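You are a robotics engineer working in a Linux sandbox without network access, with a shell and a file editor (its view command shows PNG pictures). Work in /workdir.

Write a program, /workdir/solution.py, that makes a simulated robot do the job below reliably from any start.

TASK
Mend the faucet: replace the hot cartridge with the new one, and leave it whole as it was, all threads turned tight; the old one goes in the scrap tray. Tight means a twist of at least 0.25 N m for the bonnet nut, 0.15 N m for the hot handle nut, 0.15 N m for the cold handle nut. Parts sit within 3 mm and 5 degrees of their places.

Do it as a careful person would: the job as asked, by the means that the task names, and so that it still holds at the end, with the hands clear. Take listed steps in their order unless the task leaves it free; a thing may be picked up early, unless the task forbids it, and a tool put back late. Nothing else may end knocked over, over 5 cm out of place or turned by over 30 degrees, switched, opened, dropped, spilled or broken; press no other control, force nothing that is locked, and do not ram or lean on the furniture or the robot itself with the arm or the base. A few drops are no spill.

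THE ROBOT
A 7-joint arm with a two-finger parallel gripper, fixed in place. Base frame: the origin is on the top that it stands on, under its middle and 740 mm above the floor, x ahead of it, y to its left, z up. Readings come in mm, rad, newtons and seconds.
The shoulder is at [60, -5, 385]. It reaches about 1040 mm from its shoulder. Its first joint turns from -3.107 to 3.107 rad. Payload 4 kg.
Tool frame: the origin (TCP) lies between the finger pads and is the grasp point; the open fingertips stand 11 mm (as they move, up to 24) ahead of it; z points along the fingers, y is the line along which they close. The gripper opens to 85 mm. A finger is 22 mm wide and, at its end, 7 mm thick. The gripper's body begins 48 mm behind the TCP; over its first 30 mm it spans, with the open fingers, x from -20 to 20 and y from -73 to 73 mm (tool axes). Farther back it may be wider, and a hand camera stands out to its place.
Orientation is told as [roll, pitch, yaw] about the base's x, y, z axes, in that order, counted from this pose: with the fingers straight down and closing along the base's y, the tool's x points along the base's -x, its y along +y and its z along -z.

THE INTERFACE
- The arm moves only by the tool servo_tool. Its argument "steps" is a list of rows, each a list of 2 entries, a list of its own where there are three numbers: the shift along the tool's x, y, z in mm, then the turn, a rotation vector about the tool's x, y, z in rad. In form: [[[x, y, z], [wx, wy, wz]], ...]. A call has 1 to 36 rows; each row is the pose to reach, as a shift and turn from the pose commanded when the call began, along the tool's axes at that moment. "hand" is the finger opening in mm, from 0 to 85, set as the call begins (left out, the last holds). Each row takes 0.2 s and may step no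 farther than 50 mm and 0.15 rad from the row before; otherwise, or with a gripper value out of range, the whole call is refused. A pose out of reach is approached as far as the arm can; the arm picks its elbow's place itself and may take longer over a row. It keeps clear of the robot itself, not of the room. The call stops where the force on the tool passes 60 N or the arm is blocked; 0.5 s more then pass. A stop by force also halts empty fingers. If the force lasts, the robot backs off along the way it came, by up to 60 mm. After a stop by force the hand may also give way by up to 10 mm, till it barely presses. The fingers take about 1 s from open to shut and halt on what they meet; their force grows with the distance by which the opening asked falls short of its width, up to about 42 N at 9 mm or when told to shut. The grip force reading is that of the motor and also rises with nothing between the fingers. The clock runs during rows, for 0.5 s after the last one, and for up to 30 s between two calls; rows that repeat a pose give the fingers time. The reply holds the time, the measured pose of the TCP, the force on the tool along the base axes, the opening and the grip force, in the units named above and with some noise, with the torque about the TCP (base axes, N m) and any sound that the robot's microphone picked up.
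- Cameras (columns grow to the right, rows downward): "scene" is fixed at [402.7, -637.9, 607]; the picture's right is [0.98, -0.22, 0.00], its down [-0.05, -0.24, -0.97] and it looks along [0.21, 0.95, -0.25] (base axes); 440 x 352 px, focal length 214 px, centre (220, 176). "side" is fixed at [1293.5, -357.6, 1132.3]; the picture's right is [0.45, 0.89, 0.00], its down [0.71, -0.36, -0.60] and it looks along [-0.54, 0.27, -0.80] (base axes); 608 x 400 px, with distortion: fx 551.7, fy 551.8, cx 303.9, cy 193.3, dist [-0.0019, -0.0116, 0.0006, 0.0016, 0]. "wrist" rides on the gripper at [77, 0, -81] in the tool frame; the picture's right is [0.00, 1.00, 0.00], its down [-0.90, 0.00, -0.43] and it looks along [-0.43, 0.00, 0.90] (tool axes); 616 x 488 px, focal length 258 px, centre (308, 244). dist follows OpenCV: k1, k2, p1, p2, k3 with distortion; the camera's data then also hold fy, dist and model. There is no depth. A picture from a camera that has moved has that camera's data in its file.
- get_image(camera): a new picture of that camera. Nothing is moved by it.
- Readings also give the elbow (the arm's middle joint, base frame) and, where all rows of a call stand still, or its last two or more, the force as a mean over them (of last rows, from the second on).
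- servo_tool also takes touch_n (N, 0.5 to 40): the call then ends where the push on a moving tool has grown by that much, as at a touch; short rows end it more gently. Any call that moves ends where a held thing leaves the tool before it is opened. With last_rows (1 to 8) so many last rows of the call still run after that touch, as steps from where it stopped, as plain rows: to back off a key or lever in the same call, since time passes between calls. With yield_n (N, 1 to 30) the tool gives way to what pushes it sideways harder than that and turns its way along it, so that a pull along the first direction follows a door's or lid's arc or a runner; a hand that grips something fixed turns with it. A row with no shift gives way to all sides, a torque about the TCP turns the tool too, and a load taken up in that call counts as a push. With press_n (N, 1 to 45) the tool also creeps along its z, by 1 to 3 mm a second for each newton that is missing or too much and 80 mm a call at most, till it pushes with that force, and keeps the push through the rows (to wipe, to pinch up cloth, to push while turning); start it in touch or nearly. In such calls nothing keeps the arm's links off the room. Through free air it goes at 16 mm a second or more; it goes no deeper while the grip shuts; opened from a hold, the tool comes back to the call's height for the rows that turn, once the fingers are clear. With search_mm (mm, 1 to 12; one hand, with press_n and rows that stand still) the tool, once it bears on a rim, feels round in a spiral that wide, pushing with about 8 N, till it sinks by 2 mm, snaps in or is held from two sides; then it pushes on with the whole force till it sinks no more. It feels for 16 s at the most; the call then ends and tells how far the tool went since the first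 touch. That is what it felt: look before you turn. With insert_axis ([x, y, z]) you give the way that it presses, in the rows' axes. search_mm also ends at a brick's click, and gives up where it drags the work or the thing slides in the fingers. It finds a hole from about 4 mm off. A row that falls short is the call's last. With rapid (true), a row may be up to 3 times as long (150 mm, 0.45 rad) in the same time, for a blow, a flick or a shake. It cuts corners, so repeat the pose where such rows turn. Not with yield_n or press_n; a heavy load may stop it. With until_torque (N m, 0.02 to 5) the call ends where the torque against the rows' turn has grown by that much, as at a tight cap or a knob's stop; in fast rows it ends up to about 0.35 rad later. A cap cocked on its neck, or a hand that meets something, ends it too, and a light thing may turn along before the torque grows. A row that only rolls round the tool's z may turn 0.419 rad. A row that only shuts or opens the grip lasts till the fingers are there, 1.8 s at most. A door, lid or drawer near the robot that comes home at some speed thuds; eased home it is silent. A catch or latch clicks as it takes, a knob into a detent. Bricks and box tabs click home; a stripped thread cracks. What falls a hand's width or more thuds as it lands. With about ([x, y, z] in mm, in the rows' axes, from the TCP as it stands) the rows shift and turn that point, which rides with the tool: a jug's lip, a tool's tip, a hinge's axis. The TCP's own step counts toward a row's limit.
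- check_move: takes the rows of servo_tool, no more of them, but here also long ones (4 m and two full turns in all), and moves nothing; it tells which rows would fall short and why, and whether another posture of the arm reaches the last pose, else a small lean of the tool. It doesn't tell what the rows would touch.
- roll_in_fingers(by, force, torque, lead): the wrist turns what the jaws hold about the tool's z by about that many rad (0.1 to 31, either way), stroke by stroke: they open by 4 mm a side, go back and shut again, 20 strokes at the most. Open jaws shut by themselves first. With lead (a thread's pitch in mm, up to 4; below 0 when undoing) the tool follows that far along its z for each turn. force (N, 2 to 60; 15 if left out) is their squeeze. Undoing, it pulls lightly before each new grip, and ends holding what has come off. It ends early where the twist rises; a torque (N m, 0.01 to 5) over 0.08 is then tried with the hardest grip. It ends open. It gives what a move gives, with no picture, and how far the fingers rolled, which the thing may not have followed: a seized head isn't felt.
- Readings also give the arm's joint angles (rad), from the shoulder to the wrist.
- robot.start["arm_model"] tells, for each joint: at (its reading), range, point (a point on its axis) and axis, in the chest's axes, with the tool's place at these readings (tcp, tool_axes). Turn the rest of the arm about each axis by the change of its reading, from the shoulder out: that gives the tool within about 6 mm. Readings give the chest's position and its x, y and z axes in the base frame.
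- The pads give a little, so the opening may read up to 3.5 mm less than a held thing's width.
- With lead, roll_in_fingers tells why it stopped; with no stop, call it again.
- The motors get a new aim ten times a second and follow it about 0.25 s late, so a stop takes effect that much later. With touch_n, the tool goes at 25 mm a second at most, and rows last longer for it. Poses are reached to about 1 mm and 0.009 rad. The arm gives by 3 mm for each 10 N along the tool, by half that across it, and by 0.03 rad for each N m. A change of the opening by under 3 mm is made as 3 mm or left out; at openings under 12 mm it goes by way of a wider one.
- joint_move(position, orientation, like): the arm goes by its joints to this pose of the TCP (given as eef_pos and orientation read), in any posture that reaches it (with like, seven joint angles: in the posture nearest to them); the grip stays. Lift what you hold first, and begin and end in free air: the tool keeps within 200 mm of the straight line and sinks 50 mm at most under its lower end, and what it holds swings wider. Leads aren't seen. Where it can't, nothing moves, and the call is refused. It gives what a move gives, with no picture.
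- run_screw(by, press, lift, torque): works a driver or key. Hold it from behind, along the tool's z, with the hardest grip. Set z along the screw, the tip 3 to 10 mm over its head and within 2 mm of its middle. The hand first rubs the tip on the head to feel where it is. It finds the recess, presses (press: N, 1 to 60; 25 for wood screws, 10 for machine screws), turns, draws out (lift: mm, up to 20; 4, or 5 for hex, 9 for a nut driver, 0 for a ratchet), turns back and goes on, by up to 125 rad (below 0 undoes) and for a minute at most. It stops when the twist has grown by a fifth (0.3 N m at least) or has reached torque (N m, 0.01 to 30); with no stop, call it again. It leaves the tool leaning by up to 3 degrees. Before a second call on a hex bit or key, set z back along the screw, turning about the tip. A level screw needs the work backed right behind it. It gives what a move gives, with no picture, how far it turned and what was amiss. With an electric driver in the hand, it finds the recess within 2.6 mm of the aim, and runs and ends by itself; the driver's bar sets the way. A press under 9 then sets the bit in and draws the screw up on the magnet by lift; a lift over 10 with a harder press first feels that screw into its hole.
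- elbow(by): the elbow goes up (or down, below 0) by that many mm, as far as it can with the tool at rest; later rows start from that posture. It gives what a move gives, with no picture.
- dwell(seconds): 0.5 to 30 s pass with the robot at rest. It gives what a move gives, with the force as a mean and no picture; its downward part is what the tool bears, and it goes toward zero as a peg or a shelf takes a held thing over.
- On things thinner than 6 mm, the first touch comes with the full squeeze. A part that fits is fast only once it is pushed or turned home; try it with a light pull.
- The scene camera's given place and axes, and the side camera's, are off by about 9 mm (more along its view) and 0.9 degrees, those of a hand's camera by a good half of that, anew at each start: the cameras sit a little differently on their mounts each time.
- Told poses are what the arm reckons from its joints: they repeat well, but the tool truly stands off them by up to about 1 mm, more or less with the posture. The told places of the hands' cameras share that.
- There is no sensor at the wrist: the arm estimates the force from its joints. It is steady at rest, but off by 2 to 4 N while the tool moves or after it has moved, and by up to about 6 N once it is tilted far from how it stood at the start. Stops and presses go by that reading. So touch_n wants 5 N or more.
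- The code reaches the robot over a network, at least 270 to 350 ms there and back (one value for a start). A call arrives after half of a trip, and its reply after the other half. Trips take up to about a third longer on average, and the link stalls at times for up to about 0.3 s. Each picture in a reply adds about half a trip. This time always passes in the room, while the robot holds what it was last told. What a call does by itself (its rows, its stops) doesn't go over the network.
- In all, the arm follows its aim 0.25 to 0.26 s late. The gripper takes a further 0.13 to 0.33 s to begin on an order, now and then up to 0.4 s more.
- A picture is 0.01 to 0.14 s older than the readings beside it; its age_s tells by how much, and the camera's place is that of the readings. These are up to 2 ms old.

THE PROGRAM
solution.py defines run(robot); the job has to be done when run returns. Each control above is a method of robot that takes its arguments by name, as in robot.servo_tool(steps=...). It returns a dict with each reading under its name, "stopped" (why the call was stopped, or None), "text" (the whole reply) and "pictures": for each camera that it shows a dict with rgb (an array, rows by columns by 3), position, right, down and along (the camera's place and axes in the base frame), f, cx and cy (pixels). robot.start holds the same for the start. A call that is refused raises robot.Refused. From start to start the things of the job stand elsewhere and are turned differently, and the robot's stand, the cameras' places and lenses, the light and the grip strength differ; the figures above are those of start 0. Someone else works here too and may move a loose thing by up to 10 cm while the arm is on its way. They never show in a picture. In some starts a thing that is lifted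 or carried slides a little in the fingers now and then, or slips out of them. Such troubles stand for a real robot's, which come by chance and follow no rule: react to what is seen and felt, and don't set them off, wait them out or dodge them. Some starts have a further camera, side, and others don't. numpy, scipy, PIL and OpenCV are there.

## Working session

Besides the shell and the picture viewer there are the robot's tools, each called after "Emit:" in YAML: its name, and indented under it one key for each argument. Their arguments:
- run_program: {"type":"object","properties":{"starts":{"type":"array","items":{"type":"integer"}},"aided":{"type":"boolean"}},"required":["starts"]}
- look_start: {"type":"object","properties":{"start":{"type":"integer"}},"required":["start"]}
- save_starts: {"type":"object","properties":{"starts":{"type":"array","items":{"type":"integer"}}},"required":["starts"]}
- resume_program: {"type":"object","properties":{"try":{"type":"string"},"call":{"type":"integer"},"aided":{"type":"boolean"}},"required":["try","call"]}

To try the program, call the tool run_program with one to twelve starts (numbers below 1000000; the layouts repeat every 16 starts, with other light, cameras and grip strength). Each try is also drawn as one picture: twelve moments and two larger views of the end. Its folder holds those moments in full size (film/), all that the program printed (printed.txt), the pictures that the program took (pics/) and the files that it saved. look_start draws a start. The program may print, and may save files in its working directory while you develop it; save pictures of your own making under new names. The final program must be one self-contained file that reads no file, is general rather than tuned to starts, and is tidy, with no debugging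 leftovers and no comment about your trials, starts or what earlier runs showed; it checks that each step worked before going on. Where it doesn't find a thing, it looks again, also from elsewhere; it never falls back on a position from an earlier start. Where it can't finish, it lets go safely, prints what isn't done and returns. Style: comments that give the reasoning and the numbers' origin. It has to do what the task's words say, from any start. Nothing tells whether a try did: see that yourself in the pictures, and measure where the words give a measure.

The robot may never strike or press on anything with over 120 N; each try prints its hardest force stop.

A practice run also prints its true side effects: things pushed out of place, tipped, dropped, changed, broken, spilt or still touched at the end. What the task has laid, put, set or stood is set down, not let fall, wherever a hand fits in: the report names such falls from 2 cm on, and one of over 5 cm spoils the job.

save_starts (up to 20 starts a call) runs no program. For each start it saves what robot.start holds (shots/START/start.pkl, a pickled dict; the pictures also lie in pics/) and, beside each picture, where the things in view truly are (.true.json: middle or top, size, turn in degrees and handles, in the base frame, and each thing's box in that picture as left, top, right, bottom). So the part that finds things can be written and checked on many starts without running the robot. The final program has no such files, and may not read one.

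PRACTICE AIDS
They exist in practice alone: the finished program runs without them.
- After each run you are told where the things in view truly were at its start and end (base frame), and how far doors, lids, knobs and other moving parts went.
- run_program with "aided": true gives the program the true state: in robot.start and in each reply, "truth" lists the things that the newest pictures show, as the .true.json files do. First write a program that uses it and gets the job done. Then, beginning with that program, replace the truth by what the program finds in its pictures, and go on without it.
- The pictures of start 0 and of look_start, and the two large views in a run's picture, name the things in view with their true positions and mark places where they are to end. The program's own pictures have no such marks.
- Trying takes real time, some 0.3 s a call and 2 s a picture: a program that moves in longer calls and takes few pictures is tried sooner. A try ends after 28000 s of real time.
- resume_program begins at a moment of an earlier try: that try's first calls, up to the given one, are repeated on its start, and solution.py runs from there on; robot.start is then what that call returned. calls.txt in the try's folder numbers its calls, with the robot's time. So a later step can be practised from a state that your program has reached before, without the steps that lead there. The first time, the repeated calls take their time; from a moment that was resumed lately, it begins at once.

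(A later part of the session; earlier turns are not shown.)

View /tmp/s.png

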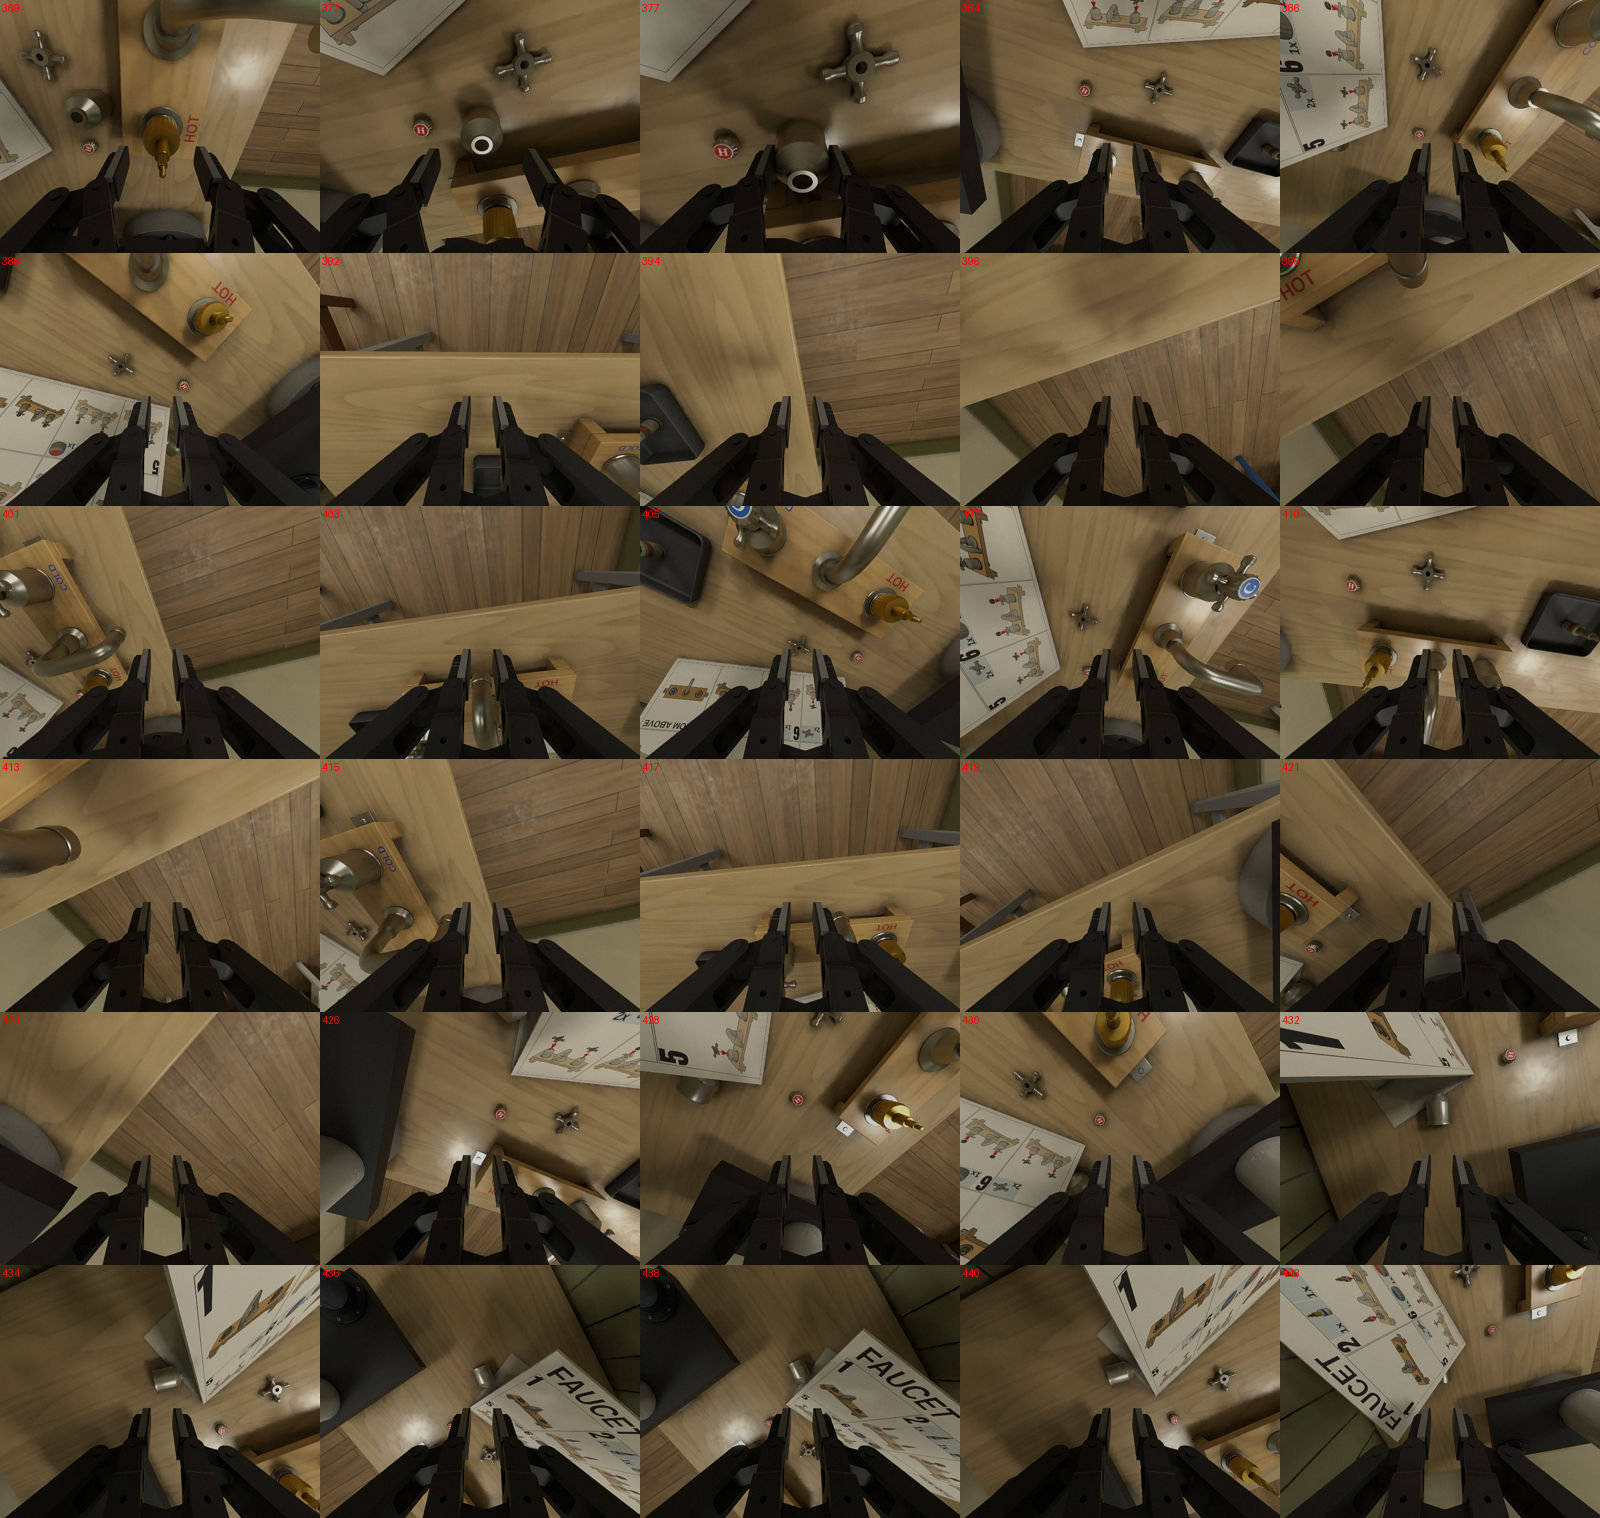

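View /workdir/runs/059_start6022/film.png

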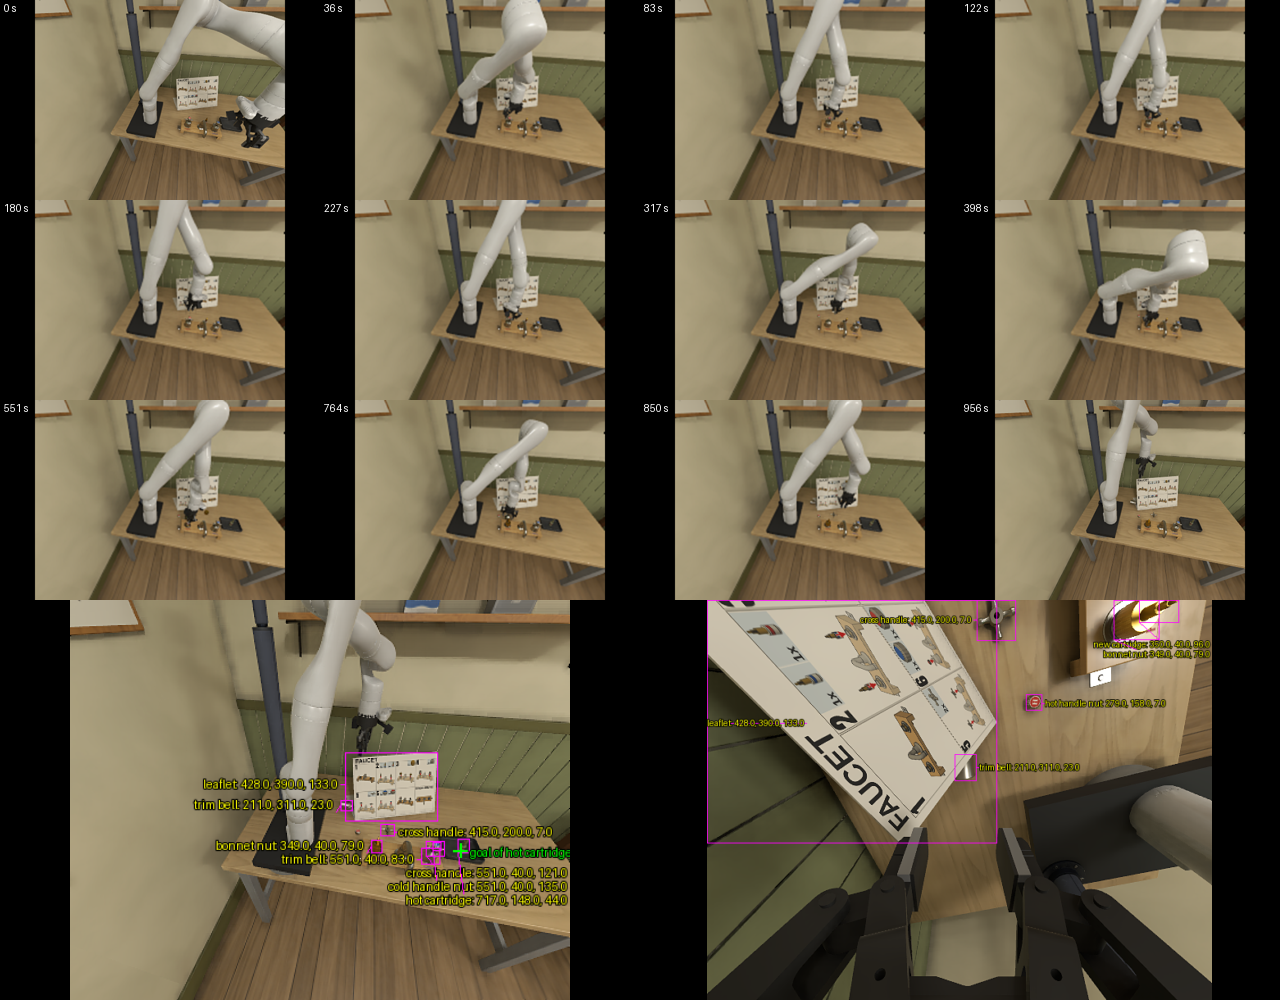

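```bash
cd /workdir && ls && ls dev runs | head -120 && wc -l src/*.py && cat src/a_geometry.py src/b_arm.py
```

```text
__pycache__
dev
pics
runs
shots
solution.py
src
start0
dev:
base.py
dev.py
falls.py
final_v1.py
final_v2.py
final_v3.py
final_v4.py
final_v5.py
geo.py
lib.py
log.py
mc.py
mk.sh
mont.py
near.py
py
rounds.py
sheet.py
src_stick
src_v3
src_v4
src_v5
src_v6
src_v7_is_v4
state105.py
state5006.py
sub.py
t0.py
t1.py
t10.py
t11.py
t12.py
t13.py
t2.py
t3.py
t4.py
t5.py
t6.py
t7.py
t8.py
t9.py
tail.py
truth.py
under.py

runs:
002_start1
003_start0
004_start0
005_start0
006_start0
007_start0
008_start0
009_start0
010_start0
011_start0
012_start0
013_start0
014_start0
015_start0
015_start10
015_start4
015_start7
016_start1
016_start11
016_start13
016_start15
016_start3
016_start4
016_start5
016_start6
016_start8
016_start9
017_start0
017_start9
018_start1
018_start10
018_start11
018_start2
018_start4
018_start9
019_start1
020_start3
020_start5
021_start0
021_start6
021_start7
022_start10
022_start11
022_start4
022_start9
023_start4
024_start4
025_start11
025_start4
026_start20
026_start36
026_start4
027_start4
028_start13
028_start20
028_start4
029_start12
029_start2
030_start48
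030_start49
030_start51
030_start53
030_start54
030_start55
030_start56
030_start62
030_start63
031_start0
031_start12
032_start0
033_start0
033_start12
034_start50
   125 src/a_geometry.py
   278 src/b_arm.py
   299 src/c_world.py
   444 src/d_vision.py
   961 src/e_job.py
  2107 total
"""Replaces the hot cartridge of a two-handle faucet.

The hot side comes apart from the top (handle nut, cross handle, trim bell, bonnet nut), the parts wait
on the table, the old cartridge goes into the scrap tray, and the stack is rebuilt round the new one.

Everything is found with the wrist camera, whose mount is calibrated on the faucet's two index discs.
A part is recognised by laying the outline of its model over the edges in the pictures. Grips and ways
are planned against plain solids that stand for the things. Each step checks its result; after a mishap
the part is sought again, set upright if it has fallen over, and the step starts anew.

Lengths are in mm, angles in rad, forces in N, all in the base frame unless a name says otherwise.
"""
from collections import namedtuple
from contextlib import suppress
from dataclasses import dataclass, field, replace
from functools import cached_property, lru_cache
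from itertools import chain, islice, product

import cv2
import numpy as np
from scipy import ndimage, optimize
from scipy.spatial.transform import Rotation

UP = np.array([0.0, 0.0, 1.0])
TURN = 2 * np.pi


class Failure(Exception):
    """A step that could not be completed."""


class Mishap(Failure):
    """A grip that missed or was lost, or a thing that was not where it had been: worth another try."""


# ---------------------------------------------------------------------------------------- geometry


def vec(*values):
    return np.array(values, float)


def unit(v):
    return v / np.linalg.norm(v, axis=-1, keepdims=True)


def wrap(angle):
    return (angle + np.pi) % TURN - np.pi


def rot(rotvec):
    return Rotation.from_rotvec(rotvec).as_matrix()


def rotvec(R):
    return Rotation.from_matrix(R).as_rotvec()


def swing(a, b):
    """Rotation vector of the shortest turn from direction a to direction b."""
    axis = np.cross(a, b)
    sine = np.linalg.norm(axis)
    if sine < 1e-9:
        return np.zeros(3) if a @ b > 0 else np.pi * unit(np.cross(a, [0.6, 0.8, 0.1]))
    return axis / sine * np.arctan2(sine, a @ b)


class Pose(namedtuple("Pose", "p R")):
    """A frame: its origin p, and its axes as the columns of R."""

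    def __matmul__(self, other):
        return Pose(self.p + self.R @ other.p, self.R @ other.R)

    def inverse(self):
        return Pose(-self.R.T @ self.p, self.R.T)

    def out(self, points):
        """Points given in this frame, told in its parent frame."""
        return np.asarray(points, float) @ self.R.T + self.p

    def into(self, points):
        return (np.asarray(points, float) - self.p) @ self.R

    def raised(self, height):
        return Pose(self.p + height * UP, self.R)

    def shifted(self, shift):
        return Pose(self.p + shift, self.R)

    def backed(self, distance):
        """This frame, drawn back along its own z axis."""
        return Pose(self.p - distance * self.axis, self.R)

    def spun(self, angle, about):
        """This frame, turned about the upright line through a point."""
        R = rot(angle * UP)
        return Pose(about + R @ (self.p - about), R @ self.R)

    @property
    def axis(self):
        return self.R[:, 2]

    @property
    def tilt(self):
        return np.arccos(np.clip(self.R[2, 2], -1, 1))

    @property
    def yaw(self):
        return np.arctan2(self.R[1, 0], self.R[0, 0])


def upright(p, yaw=0.0):
    """A frame with its z axis straight up."""
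    return Pose(np.array(p, float), rot(yaw * UP))


ORIGIN = upright([0, 0, 0])


def ring(radius, count, height=0.0):
    """Points evenly spread over a level circle round the z axis."""
    angles = np.arange(count) * TURN / count
    return np.column_stack([radius * np.cos(angles), radius * np.sin(angles), np.full(count, height)])


# --------------------------------------------------------------------------------------------- arm

# The tool's axes at orientation zero, and the wrist camera's place in the tool frame, as the robot's data tell.
FINGERS_DOWN = np.diag([-1.0, 1.0, -1.0])
CAMERA = vec(77, 0, -81)
# From arm_model: the shoulder, the wrist centre's distance behind the TCP, and how near and far the
# elbow's range lets that centre be (243 and 735), less a margin.
SHOULDER = vec(60, 0, 385)
WRIST_BACK = 309.5
REACH = (246.0, 720.0)
# The links' lengths, and the elbow with the upper arm upright. A wrist that is nearer to that point than the
# forearm is long would lean the upper arm backward, toward the post and the shelves behind the robot.
UPPER_ARM, FOREARM = 420.0, 314.0
ELBOW_UP = SHOULDER + UPPER_ARM * UP
# The last joint ends at 3.05; well before that the arm helps it by swinging its elbow far out.
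ROLL_LIMIT = 2.5


def tool_axes(yaw, pitch=0.0):
    """Fingers down, then leaned about their closing line: a positive pitch raises the camera."""
    return rot(yaw * UP) @ FINGERS_DOWN @ rot([0, pitch, 0])


def wrist_of(pose):
    return pose.p - WRIST_BACK * pose.axis


def bearing(point):
    """The point's direction from the shoulder, seen from above."""
    return np.arctan2(point[1] - SHOULDER[1], point[0] - SHOULDER[0])


def lean_and_roll(pose):
    """The tool's lean from straight down, and the last joint's angle with the elbow straight up."""
    lean = swing(-UP, pose.axis)
    level = rot(-lean) @ pose.R @ FINGERS_DOWN
    return lean, wrap(np.arctan2(level[1, 0], level[0, 0]) - bearing(wrist_of(pose)) + np.pi)


def shortfall(pose):
    """The shift that brings the wrist to where the arm can have it."""
    wrist = wrist_of(pose)
    outward = unit((wrist - SHOULDER) * [1, 1, 0])
    nearest = np.sqrt(max(FOREARM ** 2 - (wrist - ELBOW_UP)[2] ** 2, 0))
    offset = wrist - SHOULDER + outward * max(nearest - (wrist - SHOULDER) @ outward, 0)
    return SHOULDER + unit(offset) * np.clip(np.linalg.norm(offset), *REACH) - wrist


def elbow_of(pose):
    """Where the elbow is when it is not swung aside."""
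    offset = wrist_of(pose) - SHOULDER
    distance = np.linalg.norm(offset)
    rise = np.arccos(np.clip((distance ** 2 + UPPER_ARM ** 2 - FOREARM ** 2) / (2 * distance * UPPER_ARM), -1, 1))
    return SHOULDER + UPPER_ARM * rot(rise * unit(np.cross(offset, UP))) @ unit(offset)


def in_reach(pose):
    """The wrist bends by 2.04 at most. A lean turns the fifth joint, which uses up roll of the seventh."""
    lean, roll = lean_and_roll(pose)
    return (np.linalg.norm(shortfall(pose)) < 1 and pose.axis @ unit(wrist_of(pose) - elbow_of(pose)) > np.cos(1.9)
            and abs(roll) <= ROLL_LIMIT - max(np.linalg.norm(lean) - 0.15, 0))


def stretch(points):
    """The level distance of points from the shoulder."""
    return np.linalg.norm((points - SHOULDER)[..., :2], axis=-1)


def pulled_into_reach(pose):
    return Pose(pose.p + shortfall(pose), pose.R)


def leaned_into_reach(pose):
    """Makes up for the last 10 mm of reach by leaning the tool about its fingertips; the pads take that."""
    shift = shortfall(pose)
    shift *= 10 / max(np.linalg.norm(shift), 10)
    tips, R = pose.out([0, 0, 20]), rot(np.cross(shift, pose.axis) / WRIST_BACK) @ pose.R
    return Pose(tips - 20 * R[:, 2], R)


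def tip_lead(opening):
    """How far the fingertips stand ahead of the TCP: 11 when open, 24 when shut, on links 57 long."""
    return 24.0 - 54.0 * (1 - np.sqrt(1 - (opening / 114.3 - 0.094) ** 2))


def straight(a, b, step):
    """Rows on the straight way from a to b. They turn by 0.12 rad at most, of the 0.15 that a row may."""
    turn = rotvec(a.R.T @ b.R)
    count = int(max(np.linalg.norm(b.p - a.p) / step, np.linalg.norm(turn) / 0.12)) + 1
    return [Pose(a.p + (b.p - a.p) * s, a.R @ rot(turn * s)) for s in np.arange(1, count + 1) / count]


def sweep(a, b, step, roll_a=None):
    """Rows from a to b that swing the wrist round the shoulder and keep the last joint in its range."""
    def coordinates(pose):
        lean, roll = lean_and_roll(pose)
        wrist = wrist_of(pose)
        return np.r_[stretch(wrist), bearing(wrist), pose.p[2], roll, lean]

    def pose_at(c):
        R = rot(c[4:]) @ tool_axes(c[3] + c[1] - np.pi)
        p = SHOULDER + c[0] * vec(np.cos(c[1]), np.sin(c[1]), 0) + WRIST_BACK * R[:, 2]
        return pulled_into_reach(Pose(vec(p[0], p[1], c[2]), R))

    start, end = coordinates(a), coordinates(b)
    if roll_a is not None:
        start[3] = roll_a
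    change = end - start
    angle = abs(change[3] + change[1]) + np.linalg.norm(change[4:])
    count = int(max(1.2 * np.linalg.norm(b.p - a.p) / step, angle / 0.12)) + 1
    return [pose_at(start + change * k / count) for k in range(1, count)] + [b]


class Arm:
    """Absolute moves on top of servo_tool, whose rows count from the pose last commanded."""

    def __init__(self, robot):
        self.robot = robot
        self.reply = robot.start
        self.aim = self.pose        # the pose last commanded
        self.loaded = False         # whether the fingers are meant to hold something
        self.fell_short = False     # whether the present posture has failed to reach a pose
        self.shelf = None           # the solid that the elbow has to keep off

    @property
    def pose(self):
        """The tool's pose as last read."""
        R = Rotation.from_euler("xyz", self.reply["orientation"]).as_matrix() @ FINGERS_DOWN
        return Pose(np.array(self.reply["eef_pos"], float), R)

    @property
    def roll(self):
        """The tool's roll as lean_and_roll reckons it, but on the turn that the last joint is really on."""
        joint = self.reply["joint angles"][6]
        return joint + wrap(lean_and_roll(self.aim)[1] - joint)

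    @property
    def opening(self):
        return self.reply["opening"]

    @property
    def contorted(self):
        """A lean past the forearm's line can leave the wrist folded the other way, its roll half a turn off."""
        fifth, sixth = self.reply["joint angles"][4:6]
        return self.fell_short or abs(wrap(fifth)) > 2 or (sixth < -0.4 and self.aim.axis[2] < -0.95)

    def servo(self, rows, end, **options):
        """One call that ends on the pose end; True if it got there. Fingers that shut have lost their load."""
        self.reply = self.robot.servo_tool(steps=[[list(map(float, v)) for v in row] for row in rows], **options)
        done = not self.reply["stopped"] and "out of reach" not in self.reply["text"]
        self.aim = end if done else self.pose
        if self.loaded and (self.opening < 3 or "left the tool" in self.reply["text"]):
            raise Mishap("it slipped out of the fingers")
        return done

    def follow(self, poses, **options):
        """Runs the poses as rows and comes to rest on the last; False if it was stopped on the way."""
        poses = [row for a, b in zip([self.aim] + poses, poses) for row in straight(a, b, 45)]
        while poses:
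            steps = [self.aim.inverse() @ pose for pose in poses[:22]]
            rows = [(step.p, rotvec(step.R)) for step in steps]
            # Toward half a turn, the rotation vectors of two rows may draw farther apart than is allowed.
            gaps = np.linalg.norm(np.diff([turn for _, turn in rows], axis=0), axis=1)
            count = 1 + np.argmax(np.r_[gaps > 0.145, True])
            end, poses = poses[count - 1], poses[count:]
            if not self.servo(rows[:count] + rows[-1:] * (not poses), end, **options):
                return False
        return True

    def can_follow(self, poses):
        """Asks the arm, as the way that its wrist folds in a steep lean depends on how it got there."""
        picks = np.unique(np.linspace(0, len(poses) - 1, 36).astype(int))
        steps = [self.aim.inverse() @ poses[index] for index in picks]
        with suppress(self.robot.Refused):
            reply = self.robot.check_move(steps=[[step.p.tolist(), rotvec(step.R).tolist()] for step in steps])
            return "fall short" not in reply["text"]
        return False

    def trust_reading(self, share):
        """In free air a miss is partly joint friction, partly a wrong idea of the commanded pose.

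        Friction leaves about 1 mm and 0.009 rad, so a miss of nearly three times that is all of the second kind.
        """
        miss = self.aim.inverse() @ self.pose
        turn = rotvec(miss.R)
        if np.linalg.norm(miss.p) > 2.5 or np.linalg.norm(turn) > 0.025:
            share = 1.0
        self.aim = self.aim @ Pose(miss.p * share, rot(turn * share))

    def glide(self, poses):
        """A move through free air. If something stops it, it goes back by three rows."""
        way = [self.aim] + poses
        # The elbow swings aside by itself as the wrist rolls, so near the shelf it is watched every few rows.
        watched = self.shelf is not None and self.shelf.distance(SHOULDER) < UPPER_ARM + 60
        count = 5 if watched else len(poses)
        for first in range(0, len(poses), count):
            if watched:
                self.mind_elbow()
            if not self.follow(poses[first:first + count]):
                why, self.fell_short = self.reply["stopped"] or "out of reach", not self.reply["stopped"]
                reached = np.argmin([np.linalg.norm(pose.out(CAMERA) - self.pose.out(CAMERA)) for pose in way])
                self.follow(straight(self.aim, way[max(reached - 3, 0)], 10))
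                raise Mishap("the arm was stopped in free air: " + why)
        self.trust_reading(0.3)

    def mind_elbow(self):
        """Raises the elbow again if it has swung toward the shelf, to within a link's thickness of touching."""
        if self.shelf.distance(self.reply["elbow"]) < min(self.shelf.distance(elbow_of(self.aim)) - 20, 180):
            self.reply = self.robot.elbow(by=300)

    def line(self, goal, step=30.0):
        self.glide(straight(self.aim, goal, step))

    def settle(self, goal):
        """Goes to the goal, and again if the joints' friction left it over 0.9 mm or 0.009 rad away."""
        for _ in range(3):
            self.line(goal)
            miss = goal.inverse() @ self.pose
            if max(np.linalg.norm(miss.p), 100 * np.linalg.norm(rotvec(miss.R))) <= 0.9:
                break

    def stroke(self, angle, lead=0.0):
        """Rolls the tool about its z (clockwise from above), advancing by the lead for each turn."""
        # A row that only rolls may turn by 0.419 rad.
        count = int(abs(angle) / 0.4) + 1
        rows = [(vec(0, 0, lead * a / TURN), vec(0, 0, a)) for a in angle * np.arange(1, count + 1) / count]
        if not self.servo(rows, self.aim @ Pose(rows[-1][0], rot(rows[-1][1]))):
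            raise Mishap("the wrist was stopped in a turn")

    def twist(self, angle, torque, lead):
        """Turns a nut on by the angle at most, and opens; True if it stood the torque."""
        self.reply = self.robot.roll_in_fingers(by=angle, force=40, torque=torque, lead=lead)
        self.aim = self.pose
        return "rose to the torque" in (self.reply["stopped"] or "")

    def feel(self, goal, force=6.0, step=2.0):
        """Goes slowly toward the goal; True if a touch ended the move. The force reading wanders by 4 N."""
        return not self.follow(straight(self.aim, goal, step), touch_n=force)

    def shove(self, height, force):
        """Works the tool straight up or down by the height; False if that takes more than the force.

        Under load the arm gives sideways too, which would cock a part in its bore. So each short step is
        aimed anew from the reading, and at the end the load is let off.
        """
        start, way, done = self.aim, np.sign(height), False
        for _ in range(16):
            gone = self.pose.p[2] - start.p[2]
            done = (height - gone) * way < 1
            if done or -way * self.reply["contact_force"][2] > force:
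                break
            self.follow([self.aim @ self.pose.inverse() @ leaned_into_reach(start.raised(gone + 4 * way))])
        self.follow(straight(self.aim, self.pose, 5))
        return done

    def find_hole(self):
        """Feels round for 3 mm under a light push."""
        self.follow([self.aim] * 14, press_n=8, search_mm=3)
        self.aim = self.pose

    def unfold(self, toward):
        """Goes high up, then by the joints into the plain posture: elbow up, fingers down, facing the point."""
        self.follow([pulled_into_reach(pose) for pose in straight(self.aim, self.aim.raised(420 - self.aim.p[2]), 25)])
        angle, self.fell_short = float(bearing(toward)), False
        position = SHOULDER + vec(450 * np.cos(angle), 450 * np.sin(angle), 35)
        with suppress(self.robot.Refused):
            self.reply = self.robot.joint_move(position=position.tolist(), orientation=[0, 0, wrap(angle + np.pi)],
                                               like=[angle, 0.3, 0, 1.5, 0, 1.3, 0])
        self.aim = self.pose

    def grip(self, opening):
        self.servo([(np.zeros(3), np.zeros(3))], self.aim, hand=float(opening))

    def wait(self, seconds):
        self.reply = self.robot.dwell(seconds=seconds)

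    def picture(self):
        return self.robot.get_image(camera="wrist")["pictures"]["wrist"]
```

```bash
cd /workdir && cat src/c_world.py
```

```text
# ------------------------------------------------------------------------------------------ things

# The faucet's frame stands on the table under the hot valve; x points to the cold one, y away from
# the spout. The sizes of the faucet, its parts, the tray and the leaflet are measured on the things.
VALVE_SPACING = 202.0
DISC_HEIGHT = 142.0
DISC_RADIUS = 8.2
HOT_DISC, COLD_DISC = vec(0, 0, DISC_HEIGHT), vec(VALVE_SPACING, 0, DISC_HEIGHT)
BORE_TOP, STEM_TOP = 78.0, 135.0
TRAY_HALF, TRAY_FLOOR, TRAY_RIM = vec(75, 60), 4.0, 28.0
LEAFLET_HALF, LEAFLET_TOP, LEAFLET_DEPTH = 210.0, vec(0, 134, 265), 200.0


@dataclass(frozen=True, eq=False)
class Part:
    """A part of the hot valve, turned round its z axis. Its frame is at the middle of its foot."""
    name: str
    seat: float          # height of the foot in the whole faucet
    profile: tuple       # (radius, height) of its edges, from the rim of the lower hole to that of the upper
    paints: tuple        # (colour, radius, height) of rings on its coloured faces
    tips: float          # height of the fingertips over the foot when it is gripped from above,
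    width: float         # and the opening then
    waist: float         # height of the middle of its widest stretch, where it is gripped when it has fallen
    rests: tuple         # the tilts, in degrees, of the faces that it can rest on
    spoke: tuple = ()    # profile of the four spokes, if it has any
    flutes: int = 0      # how many lines along its side stand for its flutes or its streaks of light
    lead: float = 0.0    # pitch of the thread
    tight: float = 0.0   # the task's twist for it, N m

    @property
    def height(self):
        return self.profile[-1][1]

    @property
    def middle(self):
        return self.height / 2 * UP

    @property
    def radius(self):
        return self.spoke[-1][1] if self.spoke else max(radius for radius, _ in self.profile)

    @property
    def size(self):
        """How far it reaches from its middle."""
        return max(self.radius, self.height / 2)

    @cached_property
    def pieces(self):
        """The turned bodies that it is made of: (frame, profile)."""
        ways = ring(1, 4) if self.spoke else []
        return [(ORIGIN, np.array(self.profile))] + [
            (Pose(self.middle, rot(swing(UP, way))), np.array(self.spoke)) for way in ways]

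    @cached_property
    def points(self):
        """Points on all its rims."""
        return np.vstack([frame.out(ring(radius, 16, z)) for frame, profile in self.pieces for radius, z in profile])

    def contains(self, points):
        """Which points lie inside it, by more than the few tenths that keep its own edges outside."""
        inside = False
        for frame, profile in self.pieces:
            x, y, z = np.moveaxis(frame.into(points), -1, 0)
            radius = np.interp(z, profile[:, 1], profile[:, 0]) - 0.4
            inside |= (np.hypot(x, y) < radius) & (z > profile[0, 1] + 0.3) & (z < profile[-1, 1] - 0.3)
        return inside

    def solids(self, place):
        """Cylinders that enclose it at this place."""
        steps = [((self.radius, 0), (0, self.height))] if self.spoke else zip(self.profile, self.profile[1:])
        return [post(place, 0, 0, max(r0, r1), z0, z1) for (r0, z0), (r1, z1) in steps if z1 > z0]

    def resting(self, attitude, spot):
        """Its place in this attitude, with its middle over the spot and its lowest point level with it."""
        return Pose(spot - attitude @ self.middle * [1, 1, 0] - (self.points @ attitude[2]).min() * UP, attitude)

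    @cached_property
    def attitudes(self):
        """The ways that it can come to rest, upright first, so finely stepped that its ends move by 6 mm."""
        yaws = np.arange(0, TURN / 4 if self.spoke else TURN, 6 / self.size)
        return [rot(yaw * UP) @ rot([0, np.radians(tilt), 0])
                for tilt in self.rests for yaw in (yaws if self.spoke or tilt % 180 else [0])]


NUT = Part("handle nut", 128, ((3.1, 0), (11.8, 0), (12.1, 11.3), (9, 14), (DISC_RADIUS, 14)),
           (("scarlet", 7.6, 14), ("scarlet", 6, 14), ("grey", 7.5, 0)),
           tips=2.5, width=25, waist=7, rests=(0, 90, 180), flutes=16, lead=0.8, tight=0.15)
HANDLE = Part("cross handle", 114, ((5, 0), (9.8, 0), (9.8, 14), (4.1, 14)), (),
              tips=2.8, width=31, waist=7, rests=(0,), spoke=((3.7, 10), (3.7, 21), (5, 23), (5, 27), (3, 30)))
BELL = Part("trim bell", 55, ((19.8, 0), (24, 0), (23.2, 39.5), (11.2, 52), (10.5, 55), (7.1, 55)),
            (("black", 8, 0), ("black", 15, 0)),
            tips=23, width=48, waist=22, rests=(0, 91, 134, 180), flutes=6)
BONNET = Part("bonnet nut", 64, ((15.5, 0), (19, 0), (19, 24.5), (17, 29), (6.9, 29)),
              (("brass", 17, 0), ("brass", 19, 8), ("brass", 19, 20), ("brass", 12, 29)),
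              tips=14, width=38.5, waist=13, rests=(0, 90, 180), flutes=10, lead=1.5, tight=0.25)
NEW = Part("new cartridge", 56,
           ((11, 0), (11, 18), (11, 26.5), (11, 33), (6.1, 33), (6.1, 57), (3.8, 57), (3.8, 69), (2.5, 69),
            (2.5, 78.5)),
           (("white", 11, 12), ("scarlet", 11, 21), ("scarlet", 11, 23.5), ("white", 8.6, 33), ("brass", 6.1, 41),
            ("brass", 6.1, 50), ("brass", 3.8, 63)),
           tips=38, width=12.8, waist=22, rests=(0, 90))
# The old cartridge has the same shape, but is green with verdigris.
OLD = replace(NEW, name="old cartridge", paints=(("green", 11, 30), ("green", 6.1, 45), ("green", 3.8, 63)))
COVERS = (NUT, HANDLE, BELL, BONNET)


class Solid(namedtuple("Solid", "pose half radius height")):
    """A prism that stands on its pose. Its base is a rectangle of these half sides, grown by the radius."""

    @property
    def top(self):
        return self.pose.p[2] + self.height

    def points(self, margin):
        """Points whose hull is the prism, widened by the margin."""
        xs, ys = np.outer(self.half, np.linspace(-1, 1, 5))
        core = np.array(list(product(xs, ys, np.linspace(0, self.height, 4))))
        return self.pose.out(core[:, None] + ring(self.radius + margin, 12)).reshape(-1, 3)

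    def distance(self, points):
        """How far the points are from it; below zero inside."""
        local = self.pose.into(points)
        beside = abs(local[..., :2]) - self.half
        flat = np.linalg.norm(np.maximum(beside, 0), axis=-1) + np.minimum(beside.max(axis=-1), 0) - self.radius
        tall = abs(local[..., 2] - self.height / 2) - self.height / 2
        return np.hypot(np.maximum(flat, 0), np.maximum(tall, 0)) + np.minimum(np.maximum(flat, tall), 0)


def post(frame, x, y, radius, foot, top):
    """A cylinder along the frame's z axis."""
    return Solid(frame @ upright([x, y, foot]), np.zeros(2), radius, top - foot)


def block(frame, xs, ys, zs):
    """A box over these ranges of the frame."""
    corner = upright([np.mean(xs), np.mean(ys), zs[0]])
    return Solid(frame @ corner, vec(xs[1] - xs[0], ys[1] - ys[0]) / 2, 0.0, zs[1] - zs[0])


TABLE = block(ORIGIN, (-2000, 2000), (-2000, 2000), (-40, 0))
ROBOT_STAND = [post(ORIGIN, 0, 0, 114, 0, 13),                         # its flange,
               post(ORIGIN, 0, 0, 86, 13, 66),                         # column,
               block(ORIGIN, (-105, 123), (-132, 217), (65, 102)),     # and plate,
               post(ORIGIN, 0, 0, 65, 102, 300)]                       # and the arm's first link
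# The stand with 40 mm or more on the table's side: no place to park a part, as it could roll under the plate.
STAND_ZONE = block(ORIGIN, (-150, 165), (-150, 270), (0, 105))


def deck_board(faucet):
    return block(faucet, (-48, 250), (-50, 50), (34, 53))


def deck_solids(faucet):
    """The board and its two legs."""
    return [deck_board(faucet)] + [block(faucet, xs, (-50, 50), (0, 35)) for xs in ((-48, -24), (226, 250))]


def faucet_solids(faucet):
    """All of the faucet that stays in place."""
    middle = VALVE_SPACING / 2
    return [*deck_solids(faucet),
            block(faucet, (-78, -48), (-20, 20), (0, 6)),              # the tabs that bolt the deck down
            block(faucet, (250, 280), (-20, 20), (0, 6)),
            block(faucet, (-10, 212), (-7, 7), (0, 35)),               # the pipe under the deck
            post(faucet, 0, 0, 26, 35, 55),                            # the hot valve's body
            post(faucet, 0, 0, 18, 55, 76),
            post(faucet, VALVE_SPACING, 0, 30, 35, DISC_HEIGHT),       # the cold valve
            post(faucet, middle, 0, 26, 35, 64),                       # the spout's foot, riser, run and outlet
            post(faucet, middle, 0, 14, 64, 150),
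            Solid(faucet @ upright([middle, -50, 128]), vec(0, 47), 11, 34),
            post(faucet, middle, -97, 13, 94, 150)]


def wall_shelf(faucet):
    """The shelves on the wall behind the faucet; they hang at the elbow's height."""
    return block(faucet, (-2000, 2000), (385, 600), (760, 1200))


def tray_floor(tray):
    return block(tray, *np.outer(TRAY_HALF, [-1, 1]), (0, TRAY_FLOOR))


def tray_solids(tray):
    """The tray's four walls."""
    (x, y), wall = TRAY_HALF, 6
    sides = [((-x, -x + wall), (-y, y)), ((x - wall, x), (-y, y)), ((-x, x), (-y, -y + wall)), ((-x, x), (y - wall, y))]
    return [block(tray, xs, ys, (0, TRAY_RIM)) for xs, ys in sides]


def leaflet_solids(leaflet):
    """The leaning sheet, and the room behind it that its stand takes. The frame is on its lower edge."""
    span = (-LEAFLET_HALF, LEAFLET_HALF)
    sheet = leaflet @ Pose(np.zeros(3), rot(swing(UP, unit(LEAFLET_TOP))))
    return [block(sheet, span, (0, 60), (-30, np.linalg.norm(LEAFLET_TOP))),
            block(leaflet, span, (60, LEAFLET_DEPTH), (0, 120))]


# A finger is 22 wide.
PAD_HALF = 11.0
# A part that is tilted by less than this stands; one that is within this of half a turn stands on its head.
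STANDING = 0.25


def on_end(place):
    return not STANDING < place.tilt < np.pi - STANDING


def hand_boxes(opening):
    """Boxes (x, y and z ranges in the tool frame) round the fingers, the palm, the cameras and the wrist."""
    y, z = opening / 2, tip_lead(opening)
    finger = [((-PAD_HALF, PAD_HALF), (y, y + 8), (z - 10, z)),
              ((-PAD_HALF, PAD_HALF), (y, y + 14), (z - 30, z - 10)),
              ((-14, 14), (y, y + 20), (z - 42, z - 30)),
              ((-20, 20), (y - 3, y + 32), (z - 70, z - 42)),
              ((-20, 20), (20, max(y + 32, 66)), (-95, -55))]
    return (finger + [(xs, (-ys[1], -ys[0]), zs) for xs, ys, zs in finger]
            + [((-38, 38), (-43, 43), (-130, -58)), ((60, 112), (-22, 22), (-118, -68)),
               ((-58, 89), (-48, 48), (-175, -122)), ((-48, 48), (-48, 48), (-330, -175))])


@lru_cache
def hand_points(opening):
    """Points on those boxes: 7 mm apart on the pads, and coarser with the distance from the TCP."""
    clouds = []
    for box in hand_boxes(opening):
        spacing = 7 + 0.12 * max(-box[2][1], 0)
        axes = [np.linspace(low, high, int((high - low) / spacing) + 2) for low, high in box]
        grid = np.stack(np.meshgrid(*axes), axis=-1)
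        surface = np.ones(grid.shape[:3], bool)
        surface[1:-1, 1:-1, 1:-1] = False
        clouds.append(grid[surface])
    return np.vstack(clouds)


def clearance(solids, poses, points):
    """The least distance to any solid of points that ride on these poses, or 40 if there is more room than that."""
    cloud, least = np.vstack([pose.out(points) for pose in poses]), 40.0
    for solid in solids:
        # Only the points near the sphere round a solid can matter.
        reach = np.hypot(np.hypot(*solid.half) + solid.radius, solid.height / 2) + max(least, 0)
        offsets = cloud - solid.pose.out(solid.height / 2 * UP)
        least = solid.distance(cloud[np.einsum("ij,ij->i", offsets, offsets) < reach ** 2]).min(initial=least)
    return least


class Grip(namedtuple("Grip", "part held width spare", defaults=[12])):
    """How the pads have a part: its frame in the tool's, the opening then, and each finger's play on the way."""

    @property
    def opening(self):
        return round(self.width + 2 * self.spare)

    @property
    def body(self):
        """The part's points in the tool frame."""
        return self.held.out(self.part.points)

    @property
    def way_in(self):
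        """From this far back the fingertips are 12 mm short of the part."""
        return tip_lead(self.width) - self.body[:, 2].min() + 12


def grip_on(part, place, R, aside=0.0, higher=0.0, next_up=UP):
    """The tool's pose with the axes R on a part, and the grip.

    The pads reach 6 mm past the grip's point on the part's axis, or sit aside or higher by so much. The
    fingertips' corners stay off what the part rests on now, and off what it will rest on once the direction
    next_up has been turned upward.
    """
    by_spokes = part.spoke and abs(R[:, 1] @ place.R[:, :2]).max() > 0.9
    standing = place.tilt < STANDING and not by_spokes
    if standing:
        gap = part.tips + higher
        point, width = gap + 6, part.width if higher >= 0 else 2 * part.radius
    elif abs(R[:, 1] @ place.axis) > 0.9:
        point, width, gap = part.height / 2, part.height, 2.5
    else:
        point, width, gap = part.waist, max(2 * part.radius, part.width), 2.5
    point, body = place.out(point * UP), place.out(part.points)

    def fingertips(offset):
        """The point between the fingertips, this far to one side of the grip's point."""
        tips = point - R @ [offset, 0, -6]
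        for up in (UP, next_up):
            tips += up * max((body @ up).min() + gap + PAD_HALF * abs(R[:, 0] @ up) - tips @ up, 0)
        return tips

    def inset(tips):
        """How far inside the pads' border the grip's point lies."""
        x, _, z = (tips - point) @ R
        return round(min(z, PAD_HALF - abs(x)), 1)

    # Leaning pads come lowest with one corner, so that is where they get most of a low part.
    tips = max((fingertips(aside + shift) for shift in ((0,) if standing else (0, 3, -3, 6, -6))), key=inset)
    pose = leaned_into_reach(Pose(tips - tip_lead(width) * R[:, 2], R))
    return pose, Grip(part, pose.inverse() @ place, width)
```

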